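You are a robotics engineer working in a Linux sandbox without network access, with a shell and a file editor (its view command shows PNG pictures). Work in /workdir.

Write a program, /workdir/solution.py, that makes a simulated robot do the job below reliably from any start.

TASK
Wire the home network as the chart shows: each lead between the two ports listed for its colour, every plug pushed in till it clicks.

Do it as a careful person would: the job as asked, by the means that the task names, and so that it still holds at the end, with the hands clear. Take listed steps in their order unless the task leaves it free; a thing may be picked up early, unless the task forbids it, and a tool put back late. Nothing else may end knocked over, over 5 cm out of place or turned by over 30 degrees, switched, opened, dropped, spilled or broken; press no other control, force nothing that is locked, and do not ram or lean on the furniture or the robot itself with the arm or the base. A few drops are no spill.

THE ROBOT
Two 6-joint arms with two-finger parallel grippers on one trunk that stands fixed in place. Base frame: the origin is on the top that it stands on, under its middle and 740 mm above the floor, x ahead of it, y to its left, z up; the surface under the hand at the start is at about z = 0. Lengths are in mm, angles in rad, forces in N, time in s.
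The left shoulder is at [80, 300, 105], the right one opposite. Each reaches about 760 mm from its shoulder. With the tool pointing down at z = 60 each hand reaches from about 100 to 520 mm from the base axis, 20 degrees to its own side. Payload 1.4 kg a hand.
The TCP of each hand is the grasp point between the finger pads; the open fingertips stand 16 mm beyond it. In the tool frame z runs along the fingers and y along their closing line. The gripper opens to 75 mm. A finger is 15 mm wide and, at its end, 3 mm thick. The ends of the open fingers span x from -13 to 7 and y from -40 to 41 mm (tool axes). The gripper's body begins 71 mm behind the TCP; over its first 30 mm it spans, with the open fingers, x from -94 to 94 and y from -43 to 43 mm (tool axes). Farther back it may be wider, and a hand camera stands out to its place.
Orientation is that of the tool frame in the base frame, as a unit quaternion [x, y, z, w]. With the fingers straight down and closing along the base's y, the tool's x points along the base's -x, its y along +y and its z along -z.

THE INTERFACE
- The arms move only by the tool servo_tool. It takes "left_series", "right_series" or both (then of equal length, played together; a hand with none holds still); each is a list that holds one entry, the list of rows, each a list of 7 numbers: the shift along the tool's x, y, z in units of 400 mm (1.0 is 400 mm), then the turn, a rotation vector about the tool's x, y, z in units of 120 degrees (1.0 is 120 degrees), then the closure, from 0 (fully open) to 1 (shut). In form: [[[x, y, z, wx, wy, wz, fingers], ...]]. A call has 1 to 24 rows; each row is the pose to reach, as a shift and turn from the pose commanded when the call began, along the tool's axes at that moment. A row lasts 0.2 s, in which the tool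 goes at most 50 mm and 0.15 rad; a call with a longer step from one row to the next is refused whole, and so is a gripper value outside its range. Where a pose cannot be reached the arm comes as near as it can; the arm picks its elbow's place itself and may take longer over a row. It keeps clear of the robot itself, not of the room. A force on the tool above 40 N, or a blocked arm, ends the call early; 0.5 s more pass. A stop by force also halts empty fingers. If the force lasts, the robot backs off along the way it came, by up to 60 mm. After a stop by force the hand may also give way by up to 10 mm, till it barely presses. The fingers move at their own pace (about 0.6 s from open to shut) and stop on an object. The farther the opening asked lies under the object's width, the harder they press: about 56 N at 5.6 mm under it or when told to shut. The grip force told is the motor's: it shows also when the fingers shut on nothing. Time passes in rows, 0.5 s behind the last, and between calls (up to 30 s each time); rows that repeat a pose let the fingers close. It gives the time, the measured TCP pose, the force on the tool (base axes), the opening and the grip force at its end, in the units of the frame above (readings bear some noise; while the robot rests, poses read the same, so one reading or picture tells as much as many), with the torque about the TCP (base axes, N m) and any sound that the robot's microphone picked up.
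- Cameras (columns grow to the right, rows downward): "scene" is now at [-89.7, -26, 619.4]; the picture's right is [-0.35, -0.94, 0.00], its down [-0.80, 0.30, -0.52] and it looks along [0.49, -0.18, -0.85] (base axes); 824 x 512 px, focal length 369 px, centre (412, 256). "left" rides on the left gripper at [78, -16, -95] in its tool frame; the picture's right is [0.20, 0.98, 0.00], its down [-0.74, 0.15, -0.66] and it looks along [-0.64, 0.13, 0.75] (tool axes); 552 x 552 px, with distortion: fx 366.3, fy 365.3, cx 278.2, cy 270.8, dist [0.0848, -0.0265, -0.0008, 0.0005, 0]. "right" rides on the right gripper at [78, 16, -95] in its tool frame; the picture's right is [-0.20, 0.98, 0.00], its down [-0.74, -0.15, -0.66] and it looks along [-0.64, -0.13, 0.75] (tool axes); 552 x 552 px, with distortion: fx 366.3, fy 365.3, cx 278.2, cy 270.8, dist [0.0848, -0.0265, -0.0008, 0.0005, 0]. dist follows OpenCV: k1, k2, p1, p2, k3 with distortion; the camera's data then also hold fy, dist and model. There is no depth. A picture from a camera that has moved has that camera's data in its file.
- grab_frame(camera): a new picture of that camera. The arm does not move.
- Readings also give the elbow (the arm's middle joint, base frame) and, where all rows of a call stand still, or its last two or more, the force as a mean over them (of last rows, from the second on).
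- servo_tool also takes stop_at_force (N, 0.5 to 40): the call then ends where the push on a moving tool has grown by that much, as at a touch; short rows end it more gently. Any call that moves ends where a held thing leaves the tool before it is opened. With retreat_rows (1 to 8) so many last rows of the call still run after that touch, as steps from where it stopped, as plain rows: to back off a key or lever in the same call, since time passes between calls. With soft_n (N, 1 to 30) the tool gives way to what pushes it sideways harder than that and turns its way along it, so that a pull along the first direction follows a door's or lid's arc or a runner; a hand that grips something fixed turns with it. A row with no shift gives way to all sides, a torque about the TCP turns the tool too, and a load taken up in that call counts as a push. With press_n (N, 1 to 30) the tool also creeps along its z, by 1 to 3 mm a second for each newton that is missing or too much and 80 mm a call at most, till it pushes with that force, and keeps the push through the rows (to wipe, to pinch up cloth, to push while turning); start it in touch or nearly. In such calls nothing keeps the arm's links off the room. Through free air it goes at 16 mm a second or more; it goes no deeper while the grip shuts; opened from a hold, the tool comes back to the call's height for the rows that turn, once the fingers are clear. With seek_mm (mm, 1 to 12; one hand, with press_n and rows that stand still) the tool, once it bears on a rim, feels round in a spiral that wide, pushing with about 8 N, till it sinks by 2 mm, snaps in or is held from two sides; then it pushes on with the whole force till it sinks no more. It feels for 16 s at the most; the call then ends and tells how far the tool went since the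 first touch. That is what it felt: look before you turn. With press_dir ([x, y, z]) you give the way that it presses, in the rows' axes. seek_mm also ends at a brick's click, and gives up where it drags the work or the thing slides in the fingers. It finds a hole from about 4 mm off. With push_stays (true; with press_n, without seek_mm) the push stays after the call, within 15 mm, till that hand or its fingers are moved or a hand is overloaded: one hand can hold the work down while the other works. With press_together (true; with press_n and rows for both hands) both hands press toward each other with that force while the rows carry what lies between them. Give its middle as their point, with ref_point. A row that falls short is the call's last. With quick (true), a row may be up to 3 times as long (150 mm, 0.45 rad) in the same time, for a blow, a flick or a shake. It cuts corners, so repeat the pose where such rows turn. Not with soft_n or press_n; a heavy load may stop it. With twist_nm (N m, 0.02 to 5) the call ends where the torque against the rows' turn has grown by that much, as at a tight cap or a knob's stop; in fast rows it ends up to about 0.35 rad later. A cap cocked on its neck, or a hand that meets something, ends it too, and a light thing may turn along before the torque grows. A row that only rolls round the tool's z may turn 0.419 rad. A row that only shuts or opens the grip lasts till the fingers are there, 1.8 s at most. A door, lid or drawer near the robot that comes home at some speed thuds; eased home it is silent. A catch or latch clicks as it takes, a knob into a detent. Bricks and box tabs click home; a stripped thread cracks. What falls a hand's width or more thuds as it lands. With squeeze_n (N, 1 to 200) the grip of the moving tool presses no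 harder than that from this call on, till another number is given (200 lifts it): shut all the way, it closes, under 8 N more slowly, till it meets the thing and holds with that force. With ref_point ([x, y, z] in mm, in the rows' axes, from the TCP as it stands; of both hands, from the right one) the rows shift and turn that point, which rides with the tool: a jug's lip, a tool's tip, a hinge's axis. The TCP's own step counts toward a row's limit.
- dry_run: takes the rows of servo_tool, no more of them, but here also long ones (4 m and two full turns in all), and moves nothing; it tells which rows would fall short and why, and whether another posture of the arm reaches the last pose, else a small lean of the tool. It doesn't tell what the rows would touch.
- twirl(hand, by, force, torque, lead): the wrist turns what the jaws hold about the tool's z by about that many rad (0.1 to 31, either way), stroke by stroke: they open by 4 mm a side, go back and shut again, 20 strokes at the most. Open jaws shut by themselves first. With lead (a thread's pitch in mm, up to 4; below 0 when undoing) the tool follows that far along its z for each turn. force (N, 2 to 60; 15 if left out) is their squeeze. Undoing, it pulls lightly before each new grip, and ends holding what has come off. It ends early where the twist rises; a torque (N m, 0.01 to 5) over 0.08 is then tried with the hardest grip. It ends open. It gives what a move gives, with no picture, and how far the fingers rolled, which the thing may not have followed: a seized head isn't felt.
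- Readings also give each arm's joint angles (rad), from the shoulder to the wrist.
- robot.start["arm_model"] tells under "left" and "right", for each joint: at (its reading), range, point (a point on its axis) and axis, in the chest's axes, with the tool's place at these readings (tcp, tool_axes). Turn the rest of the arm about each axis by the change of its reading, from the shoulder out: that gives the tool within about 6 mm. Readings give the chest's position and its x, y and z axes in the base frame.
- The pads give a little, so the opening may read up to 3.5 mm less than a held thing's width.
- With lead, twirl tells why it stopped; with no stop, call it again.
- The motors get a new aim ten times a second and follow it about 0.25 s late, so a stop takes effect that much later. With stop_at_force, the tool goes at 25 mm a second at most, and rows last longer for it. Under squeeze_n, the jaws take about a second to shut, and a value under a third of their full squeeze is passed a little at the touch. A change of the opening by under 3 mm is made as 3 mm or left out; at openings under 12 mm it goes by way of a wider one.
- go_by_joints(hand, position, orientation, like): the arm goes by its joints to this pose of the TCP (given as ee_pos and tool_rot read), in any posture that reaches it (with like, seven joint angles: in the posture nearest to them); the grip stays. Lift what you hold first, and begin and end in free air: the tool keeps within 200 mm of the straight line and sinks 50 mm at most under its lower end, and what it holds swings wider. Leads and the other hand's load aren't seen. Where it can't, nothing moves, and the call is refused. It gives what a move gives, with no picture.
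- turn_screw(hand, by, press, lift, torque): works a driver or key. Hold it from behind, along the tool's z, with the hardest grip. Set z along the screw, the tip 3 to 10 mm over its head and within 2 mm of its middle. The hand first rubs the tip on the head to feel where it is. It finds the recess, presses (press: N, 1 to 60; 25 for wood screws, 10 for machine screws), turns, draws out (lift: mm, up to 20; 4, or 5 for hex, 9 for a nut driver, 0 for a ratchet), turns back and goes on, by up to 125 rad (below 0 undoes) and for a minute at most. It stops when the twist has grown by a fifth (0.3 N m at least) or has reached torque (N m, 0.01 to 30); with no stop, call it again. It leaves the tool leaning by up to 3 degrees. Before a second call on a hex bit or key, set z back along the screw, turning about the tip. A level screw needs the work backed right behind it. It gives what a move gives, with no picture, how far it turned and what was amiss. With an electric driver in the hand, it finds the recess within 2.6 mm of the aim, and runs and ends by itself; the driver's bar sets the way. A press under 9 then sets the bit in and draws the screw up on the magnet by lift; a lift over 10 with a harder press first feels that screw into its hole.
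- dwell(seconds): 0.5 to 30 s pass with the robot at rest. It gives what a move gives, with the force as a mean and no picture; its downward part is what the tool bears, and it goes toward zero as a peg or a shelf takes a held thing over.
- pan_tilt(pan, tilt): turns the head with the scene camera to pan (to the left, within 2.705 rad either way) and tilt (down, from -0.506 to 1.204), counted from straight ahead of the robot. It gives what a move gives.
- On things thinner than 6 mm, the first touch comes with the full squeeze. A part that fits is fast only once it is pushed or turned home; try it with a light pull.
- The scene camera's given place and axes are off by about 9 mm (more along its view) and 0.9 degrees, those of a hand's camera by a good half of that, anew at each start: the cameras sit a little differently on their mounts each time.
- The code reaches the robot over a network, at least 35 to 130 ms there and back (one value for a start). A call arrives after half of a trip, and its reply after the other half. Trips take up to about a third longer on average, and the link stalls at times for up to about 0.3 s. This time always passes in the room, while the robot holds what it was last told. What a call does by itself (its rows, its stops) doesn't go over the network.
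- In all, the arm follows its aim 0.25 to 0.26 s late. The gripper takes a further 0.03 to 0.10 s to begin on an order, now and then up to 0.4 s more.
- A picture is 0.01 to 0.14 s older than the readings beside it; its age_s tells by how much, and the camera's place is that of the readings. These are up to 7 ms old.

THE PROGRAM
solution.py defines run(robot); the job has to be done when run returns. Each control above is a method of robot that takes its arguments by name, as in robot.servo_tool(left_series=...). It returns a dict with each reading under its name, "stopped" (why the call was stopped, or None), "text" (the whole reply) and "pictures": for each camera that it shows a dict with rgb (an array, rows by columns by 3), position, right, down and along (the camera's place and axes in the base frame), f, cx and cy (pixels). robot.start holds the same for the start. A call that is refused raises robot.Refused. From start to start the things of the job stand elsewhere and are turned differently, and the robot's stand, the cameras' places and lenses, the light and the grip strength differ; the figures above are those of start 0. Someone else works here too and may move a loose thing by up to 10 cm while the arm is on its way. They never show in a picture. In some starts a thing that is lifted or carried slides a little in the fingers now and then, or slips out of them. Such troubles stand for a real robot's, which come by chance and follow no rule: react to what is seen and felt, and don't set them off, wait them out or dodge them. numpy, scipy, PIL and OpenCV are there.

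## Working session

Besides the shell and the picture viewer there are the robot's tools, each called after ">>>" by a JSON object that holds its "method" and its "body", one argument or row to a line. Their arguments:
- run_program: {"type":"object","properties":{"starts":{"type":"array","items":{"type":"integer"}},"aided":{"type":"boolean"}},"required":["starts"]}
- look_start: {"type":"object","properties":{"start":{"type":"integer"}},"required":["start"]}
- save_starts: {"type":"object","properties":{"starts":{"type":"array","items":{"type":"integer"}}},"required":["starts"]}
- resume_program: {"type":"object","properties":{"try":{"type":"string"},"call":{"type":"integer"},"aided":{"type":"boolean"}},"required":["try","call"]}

Start 0 reads:
clock: 0.0
left_ee_pos: [397.4, 293.4, 114.5]
left_tool_rot: [-0.001, 1.0, -0.007, -0.006]
left_ft_force: [0.2, 0.2, 0.2]
left_ft_torque: [-0.02, 0.0, 0.0]
left_width: 74.9
left_gripper_force: 0.1
left_joint angles: [0.01, 0.438, 0.0, 1.332, 1.382, 1.557, 0.012]
left_elbow: [192.0, 299.0, 344.0]
right_ee_pos: [397.4, -294.1, 121.5]
right_tool_rot: [0.002, 1.0, 0.006, -0.012]
right_ft_force: [0.4, -0.2, 0.2]
right_ft_torque: [0.0, 0.0, 0.01]
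right_width: 74.9
right_gripper_force: 0.1
right_joint angles: [0.009, 0.454, 0.0, 1.285, 1.428, 1.559, 0.012]
right_elbow: [196.0, -299.0, 342.1]
chest position: [0.0, 0.0, 105.1]
chest axes: [[1.0, 0.0, 0.0], [0.0, 1.0, 0.0], [0.0, 0.0, 1.0]]
head pan, tilt: [-0.354, 1.021]
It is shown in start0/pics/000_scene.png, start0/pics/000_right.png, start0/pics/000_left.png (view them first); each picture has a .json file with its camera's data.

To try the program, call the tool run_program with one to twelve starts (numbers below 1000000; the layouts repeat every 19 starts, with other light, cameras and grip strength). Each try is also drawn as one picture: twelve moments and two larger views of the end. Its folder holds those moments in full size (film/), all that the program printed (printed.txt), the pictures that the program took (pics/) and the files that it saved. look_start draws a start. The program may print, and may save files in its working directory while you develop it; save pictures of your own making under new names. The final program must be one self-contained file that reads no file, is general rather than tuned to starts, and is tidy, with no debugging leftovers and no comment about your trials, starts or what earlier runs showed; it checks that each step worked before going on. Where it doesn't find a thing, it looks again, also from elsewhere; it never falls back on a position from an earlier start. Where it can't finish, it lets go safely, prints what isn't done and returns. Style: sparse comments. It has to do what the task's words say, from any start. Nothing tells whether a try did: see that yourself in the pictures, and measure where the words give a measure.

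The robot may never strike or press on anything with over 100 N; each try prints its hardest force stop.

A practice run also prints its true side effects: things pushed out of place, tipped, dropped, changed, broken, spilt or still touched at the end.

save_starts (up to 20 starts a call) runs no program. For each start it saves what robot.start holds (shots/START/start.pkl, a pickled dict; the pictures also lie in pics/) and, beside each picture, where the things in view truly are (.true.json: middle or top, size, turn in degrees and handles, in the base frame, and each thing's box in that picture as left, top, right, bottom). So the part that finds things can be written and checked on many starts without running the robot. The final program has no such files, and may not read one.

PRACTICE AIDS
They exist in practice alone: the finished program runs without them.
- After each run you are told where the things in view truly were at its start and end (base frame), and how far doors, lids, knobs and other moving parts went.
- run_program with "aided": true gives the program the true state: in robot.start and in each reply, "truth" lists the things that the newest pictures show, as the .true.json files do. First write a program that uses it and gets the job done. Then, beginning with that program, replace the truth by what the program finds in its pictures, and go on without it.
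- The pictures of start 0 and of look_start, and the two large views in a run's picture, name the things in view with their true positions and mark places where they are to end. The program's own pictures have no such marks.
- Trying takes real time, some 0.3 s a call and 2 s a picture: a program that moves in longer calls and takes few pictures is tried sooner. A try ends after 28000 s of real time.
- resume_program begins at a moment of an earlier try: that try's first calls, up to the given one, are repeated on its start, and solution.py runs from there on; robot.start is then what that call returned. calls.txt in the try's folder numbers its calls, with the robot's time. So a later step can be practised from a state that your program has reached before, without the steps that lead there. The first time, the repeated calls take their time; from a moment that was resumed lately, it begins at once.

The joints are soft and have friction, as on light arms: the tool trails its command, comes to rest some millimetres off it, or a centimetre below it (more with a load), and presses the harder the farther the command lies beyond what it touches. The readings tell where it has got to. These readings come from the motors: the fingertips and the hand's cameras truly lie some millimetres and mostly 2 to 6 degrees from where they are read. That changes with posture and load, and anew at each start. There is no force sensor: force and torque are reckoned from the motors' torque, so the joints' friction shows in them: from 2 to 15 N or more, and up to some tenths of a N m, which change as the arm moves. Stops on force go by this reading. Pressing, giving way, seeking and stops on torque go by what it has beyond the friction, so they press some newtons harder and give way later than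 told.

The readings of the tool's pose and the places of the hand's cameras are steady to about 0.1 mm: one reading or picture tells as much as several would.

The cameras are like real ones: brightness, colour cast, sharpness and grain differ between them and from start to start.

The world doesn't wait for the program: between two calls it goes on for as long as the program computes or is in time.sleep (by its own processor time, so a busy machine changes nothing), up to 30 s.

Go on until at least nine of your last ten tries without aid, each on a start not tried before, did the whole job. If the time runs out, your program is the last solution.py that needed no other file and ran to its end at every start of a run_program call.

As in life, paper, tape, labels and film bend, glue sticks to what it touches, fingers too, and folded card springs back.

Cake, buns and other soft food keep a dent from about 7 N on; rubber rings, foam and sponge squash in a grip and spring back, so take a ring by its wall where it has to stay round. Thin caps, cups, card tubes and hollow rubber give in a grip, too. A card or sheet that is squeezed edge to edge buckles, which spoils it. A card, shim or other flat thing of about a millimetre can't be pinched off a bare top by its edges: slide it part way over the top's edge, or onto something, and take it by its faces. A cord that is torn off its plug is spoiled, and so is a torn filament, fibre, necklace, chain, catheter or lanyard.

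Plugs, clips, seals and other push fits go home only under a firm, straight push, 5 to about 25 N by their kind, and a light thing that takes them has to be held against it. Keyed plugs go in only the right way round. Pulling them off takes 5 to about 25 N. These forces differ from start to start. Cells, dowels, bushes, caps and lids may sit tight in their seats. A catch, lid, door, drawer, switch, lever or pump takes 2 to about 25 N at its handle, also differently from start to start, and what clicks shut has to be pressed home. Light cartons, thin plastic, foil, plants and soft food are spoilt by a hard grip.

```bash
cd /workdir; ls -laR . | head -50; cat start0/pics/*.json; nproc; free -g; python3 -c "import cv2, scipy, numpy; print(cv2.__version__, scipy.__version__, numpy.__version__)"; pip list 2>/dev/null
```

```text
.:
total 16
drwxr-xr-x  4 agent agent 4096 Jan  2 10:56 .
drwxr-xr-x 22 root  root  4096 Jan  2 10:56 ..
drwxr-xr-x  2 agent agent 4096 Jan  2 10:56 pics
drwxr-xr-x  3 agent agent 4096 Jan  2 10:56 start0

./pics:
total 8
drwxr-xr-x 2 agent agent 4096 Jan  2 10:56 .
drwxr-xr-x 4 agent agent 4096 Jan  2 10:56 ..

./start0:
total 12
drwxr-xr-x 3 agent agent 4096 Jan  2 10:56 .
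drwxr-xr-x 4 agent agent 4096 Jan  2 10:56 ..
drwxr-xr-x 2 agent agent 4096 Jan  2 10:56 pics

./start0/pics:
total 1548
drwxr-xr-x 2 agent agent   4096 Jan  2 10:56 .
drwxr-xr-x 3 agent agent   4096 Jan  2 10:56 ..
-rw-r--r-- 1 agent agent    273 Jan  1  1970 000_left.json
-rw-r--r-- 1 agent agent 370011 Jan  1  1970 000_left.png
-rw-r--r-- 1 agent agent    276 Jan  1  1970 000_right.json
-rw-r--r-- 1 agent agent 399610 Jan  1  1970 000_right.png
-rw-r--r-- 1 agent agent    192 Jan  1  1970 000_scene.json
-rw-r--r-- 1 agent agent 786464 Jan  1  1970 000_scene.png
{"position": [319.0, 278.2, 210.6], "right": [-0.2032, 0.9791, -0.0122], "down": [0.7465, 0.163, 0.645], "along": [0.6335, 0.1219, -0.7641], "f": 366.3, "cx": 278.2, "cy": 270.8, "fy": 365.3, "dist": [0.0848, -0.0265, -0.0008, 0.0005, 0], "model": "radial", "age_s": 0.018}{"position": [322.6, -278.8, 218.1], "right": [0.2082, 0.9781, 0.0052], "down": [0.7542, -0.1639, 0.6359], "along": [0.6227, -0.1285, -0.7718], "f": 366.3, "cx": 278.2, "cy": 270.8, "fy": 365.3, "dist": [0.0848, -0.0265, -0.0008, 0.0005, 0], "model": "radial", "age_s": 0.023}{"position": [-89.7, -26.0, 619.4], "right": [-0.3468, -0.9379, 0.0], "down": [-0.8, 0.2958, -0.522], "along": [0.4896, -0.1811, -0.8529], "f": 369.2, "cx": 412.0, "cy": 256.0, "age_s": 0.023}2
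               total        used        free      shared  buff/cache   available
Mem:               3           0           3           0           0           3
Swap:              0           0           0
4.12.0 1.16.1 2.3.5
```

View /workdir/start0/pics/000_scene.png

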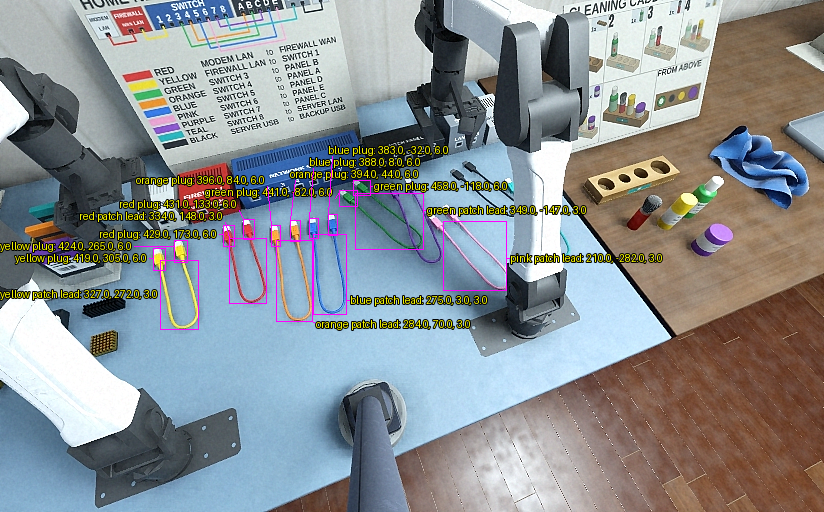

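View /workdir/start0/pics/000_right.png

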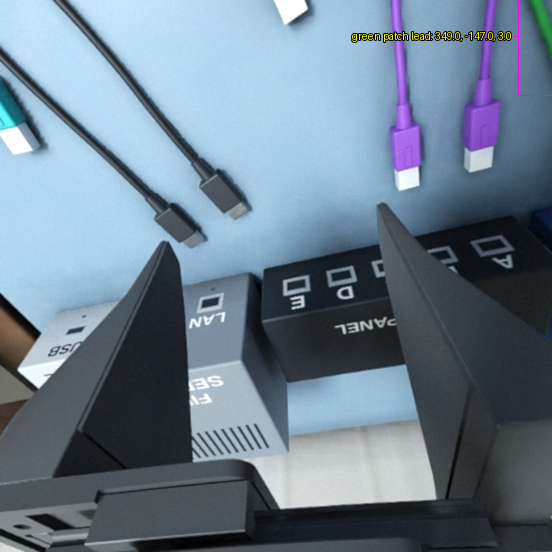

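View /workdir/start0/pics/000_left.png

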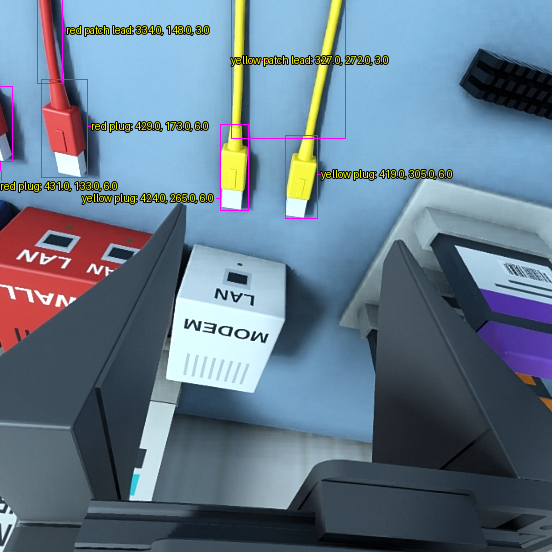

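>>> {"method": "save_starts", "body": {
  "starts": [0,1,2,3,4,5,6,7,8,9,10,11,12,13,14,15,16,17,18]
}}

```text
shots/0: start.pkl, pics/000_scene.true.json, pics/000_right.true.json, pics/000_left.true.json
shots/1: start.pkl, pics/000_scene.true.json, pics/000_right.true.json, pics/000_left.true.json
shots/2: start.pkl, pics/000_scene.true.json, pics/000_right.true.json, pics/000_left.true.json
shots/3: start.pkl, pics/000_scene.true.json, pics/000_right.true.json, pics/000_left.true.json
shots/4: start.pkl, pics/000_scene.true.json, pics/000_right.true.json, pics/000_left.true.json
shots/5: start.pkl, pics/000_scene.true.json, pics/000_right.true.json, pics/000_left.true.json
shots/6: start.pkl, pics/000_scene.true.json, pics/000_right.true.json, pics/000_left.true.json
shots/7: start.pkl, pics/000_scene.true.json, pics/000_right.true.json, pics/000_left.true.json
shots/8: start.pkl, pics/000_scene.true.json, pics/000_right.true.json, pics/000_left.true.json
shots/9: start.pkl, pics/000_scene.true.json, pics/000_right.true.json, pics/000_left.true.json
shots/10: start.pkl, pics/000_scene.true.json, pics/000_right.true.json, pics/000_left.true.json
shots/11: start.pkl, pics/000_scene.true.json, pics/000_right.true.json, pics/000_left.true.json
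shots/12: start.pkl, pics/000_scene.true.json, pics/000_right.true.json, pics/000_left.true.json
shots/13: start.pkl, pics/000_scene.true.json, pics/000_right.true.json, pics/000_left.true.json
shots/14: start.pkl, pics/000_scene.true.json, pics/000_right.true.json, pics/000_left.true.json
shots/15: start.pkl, pics/000_scene.true.json, pics/000_right.true.json, pics/000_left.true.json
shots/16: start.pkl, pics/000_scene.true.json, pics/000_right.true.json, pics/000_left.true.json
shots/17: start.pkl, pics/000_scene.true.json, pics/000_right.true.json, pics/000_left.true.json
shots/18: start.pkl, pics/000_scene.true.json, pics/000_right.true.json, pics/000_left.true.json
```

>>> {"method": "look_start", "body": {
  "start": 1
}}

```text
clock: 0.0
left_ee_pos: [398.0, 293.9, 108.9]
left_tool_rot: [-0.003, 1.0, -0.006, -0.005]
left_ft_force: [-0.3, -0.3, -0.1]
left_ft_torque: [-0.02, -0.01, 0.0]
left_width: 74.9
left_gripper_force: 0.0
left_joint angles: [0.01, 0.44, 0.0, 1.353, 1.36, 1.557, 0.016]
left_elbow: [192.0, 298.9, 344.2]
right_ee_pos: [397.5, -294.4, 121.6]
right_tool_rot: [0.003, 1.0, 0.006, -0.012]
right_ft_force: [0.5, -0.6, -0.7]
right_ft_torque: [-0.01, -0.04, 0.02]
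right_width: 74.9
right_gripper_force: 0.0
right_joint angles: [0.009, 0.454, 0.0, 1.285, 1.428, 1.559, 0.014]
right_elbow: [195.9, -299.0, 341.9]
chest position: [0.2, 0.0, 104.8]
chest axes: [[1.0, 0.0, 0.0], [0.0, 1.0, 0.0], [0.0, 0.0, 1.0]]
head pan, tilt: [-0.161, 1.051]
pictures: runs/002_start1/pics/000_scene.png, runs/002_start1/pics/000_right.png, runs/002_start1/pics/000_left.png
```

```bash
cd /workdir; ls -R shots/0; cat shots/0/pics/*.true.json; python3 -c "
import pickle
d=pickle.load(open('shots/0/start.pkl','rb'))
for k,v in d.items():
    if k!='pictures': print(k,repr(v))
print({k:{kk:(vv if kk!='rgb' else vv.shape) for kk,vv in v.items()} for k,v in d['pictures'].items()})
"
```

```text
shots/0:
pics
start.pkl

shots/0/pics:
000_left.json
000_left.png
000_left.true.json
000_right.json
000_right.png
000_right.true.json
000_scene.json
000_scene.png
000_scene.true.json
{"time_s": 0.0, "things": [{"name": "red patch lead", "centre": [334.0, 148.0, 3.0], "corners": [[273.0, 159.0, 2.0], [273.0, 130.0, 2.0], [408.0, 132.0, 6.0], [406.0, 172.0, 6.0]], "top_z": 6.0, "box": [37, -18, 62, 83]}, {"name": "red plug", "centre": [429.0, 173.0, 6.0], "size": [14.0, 12.0, 49.0], "yaw": -87.0, "tilt": 90, "foot_top_z": [0.0, 12.0], "box": [41, 79, 87, 177]}, {"name": "red plug", "centre": [431.0, 133.0, 6.0], "size": [14.0, 12.0, 49.0], "yaw": -87.0, "tilt": 90, "foot_top_z": [0.0, 12.0], "box": [-9, 86, 12, 161]}, {"name": "yellow patch lead", "centre": [327.0, 272.0, 3.0], "corners": [[265.0, 279.0, 2.0], [267.0, 249.0, 2.0], [402.0, 262.0, 6.0], [397.0, 302.0, 6.0]], "top_z": 6.0, "box": [231, -14, 345, 138]}, {"name": "yellow plug", "centre": [419.0, 305.0, 6.0], "size": [14.0, 12.0, 49.0], "yaw": -83.0, "tilt": 90, "foot_top_z": [0.0, 12.0], "box": [285, 135, 317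, 218]}, {"name": "yellow plug", "centre": [424.0, 265.0, 6.0], "size": [14.0, 12.0, 49.0], "yaw": -83.0, "tilt": 90, "foot_top_z": [0.0, 12.0], "box": [220, 124, 248, 210]}, {"name": "green patch lead", "centre": [349.0, -147.0, 3.0], "corners": [[274.0, -166.0, 2.0], [286.0, -192.0, 2.0], [437.0, -128.0, 6.0], [421.0, -91.0, 6.0]], "top_z": 6.0}, {"name": "green plug", "centre": [441.0, -82.0, 6.0], "size": [14.0, 12.0, 49.0], "yaw": -65.0, "tilt": 90, "foot_top_z": [0.0, 12.0]}, {"name": "green plug", "centre": [458.0, -118.0, 6.0], "size": [14.0, 12.0, 49.0], "yaw": -65.0, "tilt": 90, "foot_top_z": [0.0, 12.0]}, {"name": "orange patch lead", "centre": [284.0, 70.0, 3.0], "corners": [[206.0, 59.0, 2.0], [371.0, 45.0, 6.0], [374.0, 85.0, 6.0], [210.0, 88.0, 2.0]], "top_z": 6.0}, {"name": "orange plug", "centre": [396.0, 84.0, 6.0], "size": [14.0, 12.0, 49.0], "yaw": -93.0, "tilt": 90, "foot_top_z": [0.0, 12.0]}, {"name": "orange plug", "centre": [394.0, 44.0, 6.0], "size": [14.0, 12.0, 49.0], "yaw": -93.0, "tilt": 90, "foot_top_z": [0.0, 12.0]}, {"name": "blue patch lead", "centre": [275.0, 3.0, 3.0], "corners": [[198.0, 0.0, 2.0], [360.0, -29.0, 6.0], [366.0, 11.0, 6.0], [203.0, 28.0, 2.0]], "top_z": 6.0}, {"name": "blue plug", "centre": [388.0, 8.0, 6.0], "size": [14.0, 12.0, 49.0], "yaw": -98.0, "tilt": 90, "foot_top_z": [0.0, 12.0]}, {"name": "blue plug", "centre": [383.0, -32.0, 6.0], "size": [14.0, 12.0, 49.0], "yaw": -98.0, "tilt": 90, "foot_top_z": [0.0, 12.0]}, {"name": "pink patch lead", "centre": [210.0, -282.0, 3.0], "corners": [[133.0, -287.0, 2.0], [140.0, -314.0, 2.0], [300.0, -279.0, 6.0], [290.0, -240.0, 6.0]], "top_z": 6.0}]}{"time_s": 0.0, "things": [{"name": "red patch lead", "centre": [334.0, 148.0, 3.0], "corners": [[273.0, 159.0, 2.0], [273.0, 130.0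, 2.0], [408.0, 132.0, 6.0], [406.0, 172.0, 6.0]], "top_z": 6.0}, {"name": "red plug", "centre": [429.0, 173.0, 6.0], "size": [14.0, 12.0, 49.0], "yaw": -87.0, "tilt": 90, "foot_top_z": [0.0, 12.0]}, {"name": "red plug", "centre": [431.0, 133.0, 6.0], "size": [14.0, 12.0, 49.0], "yaw": -87.0, "tilt": 90, "foot_top_z": [0.0, 12.0]}, {"name": "yellow patch lead", "centre": [327.0, 272.0, 3.0], "corners": [[265.0, 279.0, 2.0], [267.0, 249.0, 2.0], [402.0, 262.0, 6.0], [397.0, 302.0, 6.0]], "top_z": 6.0}, {"name": "yellow plug", "centre": [419.0, 305.0, 6.0], "size": [14.0, 12.0, 49.0], "yaw": -83.0, "tilt": 90, "foot_top_z": [0.0, 12.0]}, {"name": "yellow plug", "centre": [424.0, 265.0, 6.0], "size": [14.0, 12.0, 49.0], "yaw": -83.0, "tilt": 90, "foot_top_z": [0.0, 12.0]}, {"name": "green patch lead", "centre": [349.0, -147.0, 3.0], "corners": [[274.0, -166.0, 2.0], [286.0, -192.0, 2.0], [437.0, -128.0, 6.0], [421.0, -91.0, 6.0]], "top_z": 6.0, "box": [518, -20, 569, 95]}, {"name": "green plug", "centre": [441.0, -82.0, 6.0], "size": [14.0, 12.0, 49.0], "yaw": -65.0, "tilt": 90, "foot_top_z": [0.0, 12.0]}, {"name": "green plug", "centre": [458.0, -118.0, 6.0], "size": [14.0, 12.0, 49.0], "yaw": -65.0, "tilt": 90, "foot_top_z": [0.0, 12.0]}, {"name": "orange patch lead", "centre": [284.0, 70.0, 3.0], "corners": [[206.0, 59.0, 2.0], [371.0, 45.0, 6.0], [374.0, 85.0, 6.0], [210.0, 88.0, 2.0]], "top_z": 6.0}, {"name": "orange plug", "centre": [396.0, 84.0, 6.0], "size": [14.0, 12.0, 49.0], "yaw": -93.0, "tilt": 90, "foot_top_z": [0.0, 12.0]}, {"name": "orange plug", "centre": [394.0, 44.0, 6.0], "size": [14.0, 12.0, 49.0], "yaw": -93.0, "tilt": 90, "foot_top_z": [0.0, 12.0]}, {"name": "blue patch lead", "centre": [275.0, 3.0, 3.0], "corners": [[198.0, 0.0, 2.0], [360.0, -29.0,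 6.0], [366.0, 11.0, 6.0], [203.0, 28.0, 2.0]], "top_z": 6.0}, {"name": "blue plug", "centre": [388.0, 8.0, 6.0], "size": [14.0, 12.0, 49.0], "yaw": -98.0, "tilt": 90, "foot_top_z": [0.0, 12.0]}, {"name": "blue plug", "centre": [383.0, -32.0, 6.0], "size": [14.0, 12.0, 49.0], "yaw": -98.0, "tilt": 90, "foot_top_z": [0.0, 12.0]}, {"name": "pink patch lead", "centre": [210.0, -282.0, 3.0], "corners": [[133.0, -287.0, 2.0], [140.0, -314.0, 2.0], [300.0, -279.0, 6.0], [290.0, -240.0, 6.0]], "top_z": 6.0}]}{"time_s": 0.0, "things": [{"name": "red patch lead", "centre": [334.0, 148.0, 3.0], "corners": [[273.0, 159.0, 2.0], [273.0, 130.0, 2.0], [408.0, 132.0, 6.0], [406.0, 172.0, 6.0]], "top_z": 6.0, "box": [229, 238, 266, 303]}, {"name": "red plug", "centre": [429.0, 173.0, 6.0], "size": [14.0, 12.0, 49.0], "yaw": -87.0, "tilt": 90, "foot_top_z": [0.0, 12.0], "box": [223, 225, 234, 246]}, {"name": "red plug", "centre": [431.0, 133.0, 6.0], "size": [14.0, 12.0, 49.0], "yaw": -87.0, "tilt": 90, "foot_top_z": [0.0, 12.0], "box": [243, 219, 254, 239]}, {"name": "yellow patch lead", "centre": [327.0, 272.0, 3.0], "corners": [[265.0, 279.0, 2.0], [267.0, 249.0, 2.0], [402.0, 262.0, 6.0], [397.0, 302.0, 6.0]], "top_z": 6.0, "box": [160, 260, 198, 329]}, {"name": "yellow plug", "centre": [419.0, 305.0, 6.0], "size": [14.0, 12.0, 49.0], "yaw": -83.0, "tilt": 90, "foot_top_z": [0.0, 12.0], "box": [153, 248, 165, 270]}, {"name": "yellow plug", "centre": [424.0, 265.0, 6.0], "size": [14.0, 12.0, 49.0], "yaw": -83.0, "tilt": 90, "foot_top_z": [0.0, 12.0], "box": [174, 240, 187, 262]}, {"name": "green patch lead", "centre": [349.0, -147.0, 3.0], "corners": [[274.0, -166.0, 2.0], [286.0, -192.0, 2.0], [437.0, -128.0, 6.0], [421.0, -91.0, 6.0]], "top_z": 6.0, "box": [355, 193, 423, 249]}, {"name":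 "green plug", "centre": [441.0, -82.0, 6.0], "size": [14.0, 12.0, 49.0], "yaw": -65.0, "tilt": 90, "foot_top_z": [0.0, 12.0], "box": [339, 190, 357, 206]}, {"name": "green plug", "centre": [458.0, -118.0, 6.0], "size": [14.0, 12.0, 49.0], "yaw": -65.0, "tilt": 90, "foot_top_z": [0.0, 12.0], "box": [353, 180, 370, 195]}, {"name": "orange patch lead", "centre": [284.0, 70.0, 3.0], "corners": [[206.0, 59.0, 2.0], [371.0, 45.0, 6.0], [374.0, 85.0, 6.0], [210.0, 88.0, 2.0]], "top_z": 6.0, "box": [276, 240, 312, 321]}, {"name": "orange plug", "centre": [396.0, 84.0, 6.0], "size": [14.0, 12.0, 49.0], "yaw": -93.0, "tilt": 90, "foot_top_z": [0.0, 12.0], "box": [271, 225, 280, 246]}, {"name": "orange plug", "centre": [394.0, 44.0, 6.0], "size": [14.0, 12.0, 49.0], "yaw": -93.0, "tilt": 90, "foot_top_z": [0.0, 12.0], "box": [290, 220, 300, 241]}, {"name": "blue patch lead", "centre": [275.0, 3.0, 3.0], "corners": [[198.0, 0.0, 2.0], [360.0, -29.0, 6.0], [366.0, 11.0, 6.0], [203.0, 28.0, 2.0]], "top_z": 6.0, "box": [313, 234, 346, 314]}, {"name": "blue plug", "centre": [388.0, 8.0, 6.0], "size": [14.0, 12.0, 49.0], "yaw": -98.0, "tilt": 90, "foot_top_z": [0.0, 12.0], "box": [309, 218, 318, 238]}, {"name": "blue plug", "centre": [383.0, -32.0, 6.0], "size": [14.0, 12.0, 49.0], "yaw": -98.0, "tilt": 90, "foot_top_z": [0.0, 12.0], "box": [328, 214, 337, 235]}, {"name": "pink patch lead", "centre": [210.0, -282.0, 3.0], "corners": [[133.0, -287.0, 2.0], [140.0, -314.0, 2.0], [300.0, -279.0, 6.0], [290.0, -240.0, 6.0]], "top_z": 6.0, "box": [443, 221, 506, 290]}]}stopped None
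text 'clock: 0.0\nleft_ee_pos: [397.4, 293.4, 114.5]\nleft_tool_rot: [-0.001, 1.0, -0.007, -0.006]\nleft_ft_force: [0.2, 0.2, 0.2]\nleft_ft_torque: [-0.02, 0.0, 0.0]\nleft_width: 74.9\nleft_gripper_force: 0.1\nleft_joint angles: [0.01, 0.438, 0.0, 1.332, 1.382, 1.557, 0.012]\nleft_elbow: [192.0, 299.0, 344.0]\nright_ee_pos: [397.4, -294.1, 121.5]\nright_tool_rot: [0.002, 1.0, 0.006, -0.012]\nright_ft_force: [0.4, -0.2, 0.2]\nright_ft_torque: [0.0, 0.0, 0.01]\nright_width: 74.9\nright_gripper_force: 0.1\nright_joint angles: [0.009, 0.454, 0.0, 1.285, 1.428, 1.559, 0.012]\nright_elbow: [196.0, -299.0, 342.1]\nchest position: [0.0, 0.0, 105.1]\nchest axes: [[1.0, 0.0, 0.0], [0.0, 1.0, 0.0], [0.0, 0.0, 1.0]]\nhead pan, tilt: [-0.354, 1.021]'
clock 0.0
left_ee_pos [397.4, 293.4, 114.5]
left_tool_rot [-0.001, 1.0, -0.007, -0.006]
left_ft_force [0.2, 0.2, 0.2]
left_ft_torque [-0.02, 0.0, 0.0]
left_width 74.9
left_gripper_force 0.1
left_joint angles [0.01, 0.438, 0.0, 1.332, 1.382, 1.557, 0.012]
left_elbow [192.0, 299.0, 344.0]
right_ee_pos [397.4, -294.1, 121.5]
right_tool_rot [0.002, 1.0, 0.006, -0.012]
right_ft_force [0.4, -0.2, 0.2]
right_ft_torque [0.0, 0.0, 0.01]
right_width 74.9
right_gripper_force 0.1
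right_joint angles [0.009, 0.454, 0.0, 1.285, 1.428, 1.559, 0.012]
right_elbow [196.0, -299.0, 342.1]
chest position [0.0, 0.0, 105.1]
chest axes [[1.0, 0.0, 0.0], [0.0, 1.0, 0.0], [0.0, 0.0, 1.0]]
head pan, tilt [-0.354, 1.021]
arm_model {'left': {'at': [0.01082, 0.43878, 0.0, 1.33238, 1.38265, 1.55648, 0.01292], 'range': [[-2.58309, 3.01942], [-1.53589, 2.05949], [0.0, 0.0], [0.03491, 3.05433], [-1.53589, 1.53589], [0.03491, 3.10669], [-2.05949, 2.05949]], 'point': [[60.0, 300.0, -40.9], [80.0, 299.8, 0.0], [80.0, 299.8, 0.0], [192.1, 298.5, 239.0], [444.2, 295.8, 249.1], [482.8, 295.4, 174.6], [442.8, 295.4, 139.8]], 'axis': [[0.0, 0.0, -1.0], [0.0108, 0.9999, 0.0], [0.0, 0.0, 0.0], [0.0108, 0.9999, 0.0], [0.0108, 0.9999, 0.0], [0.9999, -0.0108, -0.0121], [0.0122, 0.0143, 0.9998]], 'slides': [False, False, False, False, False, False, False], 'tcp': [397.2, 293.4, 9.4], 'tool_axes': [[-0.9999, -0.0021, 0.0122], [-0.0023, 0.9999, -0.0142], [-0.0122, -0.0143, -0.9998]]}, 'right': {'at': [0.0096, 0.45413, 0.0, 1.28456, 1.42785, 1.55875, 0.01257], 'range': [[-2.58309, 3.01942], [-1.53589, 2.05949], [0.0, 0.0], [0.03491, 3.05433], [-1.53589, 1.53589], [0.03491, 3.10669], [-2.05949, 2.05949]], 'point': [[60.0, -300.0, -40.9], [80.0, -299.8, 0.0], [80.0, -299.8, 0.0], [195.8, -298.7, 237.3], [447.4, -296.3, 255.5], [485.0, -296.0, 180.5], [444.6, -295.9, 146.2]], 'axis': [[0.0, 0.0, 1.0], [-0.0095, 1.0, 0.0], [0.0, 0.0, 0.0], [-0.0095, 1.0, 0.0], [-0.0095, 1.0, 0.0], [-0.9996, -0.0095, 0.0251], [-0.0252, 0.0118, -0.9996]], 'slides': [False, False, False, False, False, False, False], 'tcp': [397.4, -294.2, 16.4], 'tool_axes': [[-0.9997, 0.0031, 0.0252], [0.0034, 0.9999, 0.0117], [-0.0252, 0.0118, -0.9996]]}}
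{'scene': {'position': array([-89.7, -26. , 619.4]), 'right': array([-0.3468, -0.9379,  0.    ]), 'down': array([-0.8   ,  0.2958, -0.522 ]), 'along': array([ 0.4896, -0.1811, -0.8529]), 'f': 369.2, 'cx': 412.0, 'cy': 256.0, 'age_s': 0.023, 'rgb': (512, 824, 3)}, 'right': {'position': array([ 322.6, -278.8,  218.1]), 'right': array([0.2082, 0.9781, 0.0052]), 'down': array([ 0.7542, -0.1639,  0.6359]), 'along': array([ 0.6227, -0.1285, -0.7718]), 'f': 366.3, 'cx': 278.2, 'cy': 270.8, 'fy': 365.3, 'dist': array([ 0.0848, -0.0265, -0.0008,  0.0005,  0.    ]), 'model': 'radial', 'age_s': 0.023, 'rgb': (552, 552, 3)}, 'left': {'position': array([319. , 278.2, 210.6]), 'right': array([-0.2032,  0.9791, -0.0122]), 'down': array([0.7465, 0.163 , 0.645 ]), 'along': array([ 0.6335,  0.1219, -0.7641]), 'f': 366.3, 'cx': 278.2, 'cy': 270.8, 'fy': 365.3, 'dist': array([ 0.0848, -0.0265, -0.0008,  0.0005,  0.    ]), 'model': 'radial', 'age_s': 0.018, 'rgb': (552, 552, 3)}}
```

View /workdir/runs/002_start1/pics/000_scene.png

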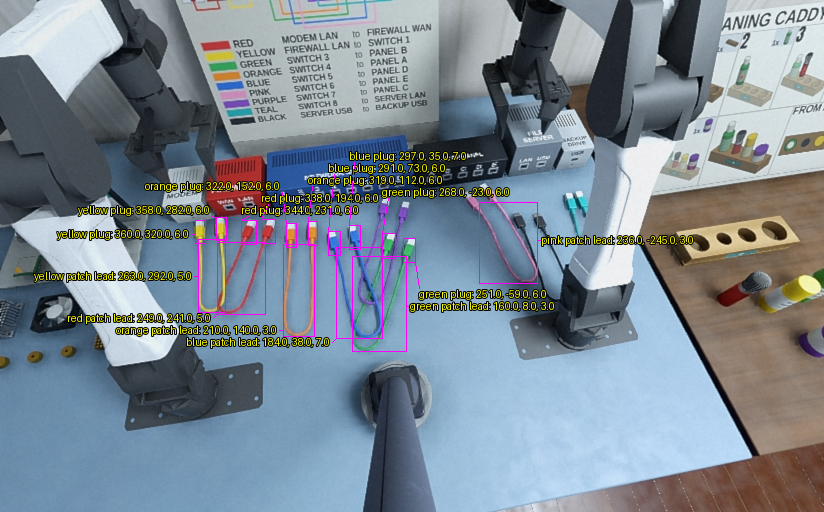

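```bash
cd /workdir; mkdir -p dev v; cat > dev/sheet.py <<'E'
import cv2,numpy as np,pickle
ims=[]
for s in range(19):
    d=pickle.load(open(f'shots/{s}/start.pkl','rb'))
    im=d['pictures']['scene']['rgb'][:,:,::-1].copy()
    cv2.putText(im,str(s),(10,500),0,1,(0,0,255),2)
    ims.append(im)
    print(s,d['head pan, tilt'],d['pictures']['scene']['position'],d['pictures']['scene']['f'],d['pictures']['left']['f'],d['pictures']['left']['dist'],d['left_ee_pos'],d['right_ee_pos'],d['chest position'])
ims.append(np.zeros_like(ims[0]))
for k in range(5):
    a=ims[4*k:4*k+4]
    cv2.imwrite(f'v/sheet{k}.png',np.vstack([np.hstack(a[:2]),np.hstack(a[2:])]))
E
python3 dev/sheet.py
```

```text
0 [-0.354, 1.021] [-89.7 -26.  619.4] 369.2 366.3 [ 0.0848 -0.0265 -0.0008  0.0005  0.    ] [397.4, 293.4, 114.5] [397.4, -294.1, 121.5] [0.0, 0.0, 105.1]
1 [-0.161, 1.051] [-88.1 -11.6 617.3] 387.6 366.3 [ 0.0848 -0.0265 -0.0008  0.0005  0.    ] [398.0, 293.9, 108.9] [397.5, -294.4, 121.6] [0.2, 0.0, 104.8]
2 [-0.201, 1.096] [-92.1 -13.8 614. ] 339.3 366.3 [ 0.0848 -0.0265 -0.0008  0.0005  0.    ] [396.9, 294.4, 114.5] [397.4, -295.0, 122.0] [0.1, 0.1, 105.1]
3 [-0.175, 0.923] [-79.2 -14.2 627.2] 416.0 366.3 [ 0.0848 -0.0265 -0.0008  0.0005  0.    ] [397.7, 293.4, 113.7] [398.3, -294.6, 121.4] [-0.0, 0.0, 105.2]
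4 [0.346, 1.07] [-92.8  24.1 615.9] 309.6 366.3 [ 0.0848 -0.0265 -0.0008  0.0005  0.    ] [397.0, 295.1, 114.4] [396.9, -294.7, 121.6] [0.1, 0.1, 105.2]
5 [0.005, 0.976] [-8.16e+01  3.00e-01  6.23e+02] 400.9 366.3 [ 0.0848 -0.0265 -0.0008  0.0005  0.    ] [395.7, 294.2, 118.5] [398.0, -294.1, 121.3] [0.0, -0.1, 104.9]
6 [0.225, 0.927] [-80.4  18.2 626.8] 381.7 366.3 [ 0.0848 -0.0265 -0.0008  0.0005  0.    ] [397.5, 294.4, 114.2] [397.4, -294.9, 121.9] [0.0, 0.0, 105.1]
7 [-0.134, 0.906] [-77.7 -11.1 628.6] 410.4 366.3 [ 0.0848 -0.0265 -0.0008  0.0005  0.    ] [397.6, 294.6, 114.8] [397.7, -294.4, 121.6] [-0.1, -0.0, 105.1]
8 [-0.183, 0.906] [-78.3 -15.1 628.5] 341.0 366.3 [ 0.0848 -0.0265 -0.0008  0.0005  0.    ] [397.5, 295.0, 115.3] [397.4, -294.8, 122.7] [0.0, 0.2, 105.0]
9 [-0.122, 0.899] [-77.1 -10.1 629.1] 420.8 366.3 [ 0.0848 -0.0265 -0.0008  0.0005  0.    ] [397.3, 293.7, 114.7] [397.4, -294.1, 121.8] [-0.0, -0.0, 105.0]
10 [0.009, 0.963] [-80.9   0.7 623.8] 387.9 366.3 [ 0.0848 -0.0265 -0.0008  0.0005  0.    ] [397.1, 294.3, 116.0] [397.9, -294.8, 122.5] [-0.1, 0.1, 104.9]
11 [0.117, 1.011] [-84.8   8.9 620.2] 405.7 366.3 [ 0.0848 -0.0265 -0.0008  0.0005  0.    ] [397.6, 293.7, 114.1] [397.6, -294.8, 121.4] [0.2, 0.1, 105.0]
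12 [0.127, 0.883] [-76.1  10.7 630.5] 375.5 366.3 [ 0.0848 -0.0265 -0.0008  0.0005  0.    ] [397.6, 293.8, 113.5] [397.9, -294.7, 121.0] [-0.0, 0.1, 105.1]
13 [-0.194, 0.895] [-77.8 -16.2 629.4] 310.7 366.3 [ 0.0848 -0.0265 -0.0008  0.0005  0.    ] [397.0, 293.4, 114.5] [397.8, -294.8, 121.7] [0.1, 0.0, 105.0]
14 [-0.138, 0.997] [-83.9 -10.5 621.3] 372.6 366.3 [ 0.0848 -0.0265 -0.0008  0.0005  0.    ] [397.7, 293.4, 115.2] [397.2, -294.1, 121.8] [-0.0, -0.2, 105.0]
15 [-0.197, 1.007] [-85.5 -14.9 620.4] 366.1 366.3 [ 0.0848 -0.0265 -0.0008  0.0005  0.    ] [397.9, 294.0, 110.5] [397.6, -295.6, 121.6] [0.0, -0.1, 105.0]
16 [-0.073, 0.932] [-78.9  -6.  626.3] 343.3 366.3 [ 0.0848 -0.0265 -0.0008  0.0005  0.    ] [398.0, 294.6, 124.7] [399.3, -293.4, 126.8] [-0.0, 0.2, 105.0]
17 [-0.01, 1.049] [-87.1  -0.7 617.4] 370.9 366.3 [ 0.0848 -0.0265 -0.0008  0.0005  0.    ] [397.7, 294.1, 113.9] [397.7, -294.7, 121.7] [0.0, -0.2, 105.1]
18 [0.122, 0.915] [-78.   10.  627.9] 334.6 366.3 [ 0.0848 -0.0265 -0.0008  0.0005  0.    ] [397.3, 293.9, 115.4] [398.3, -294.8, 122.5] [0.0, 0.1, 105.0]
```

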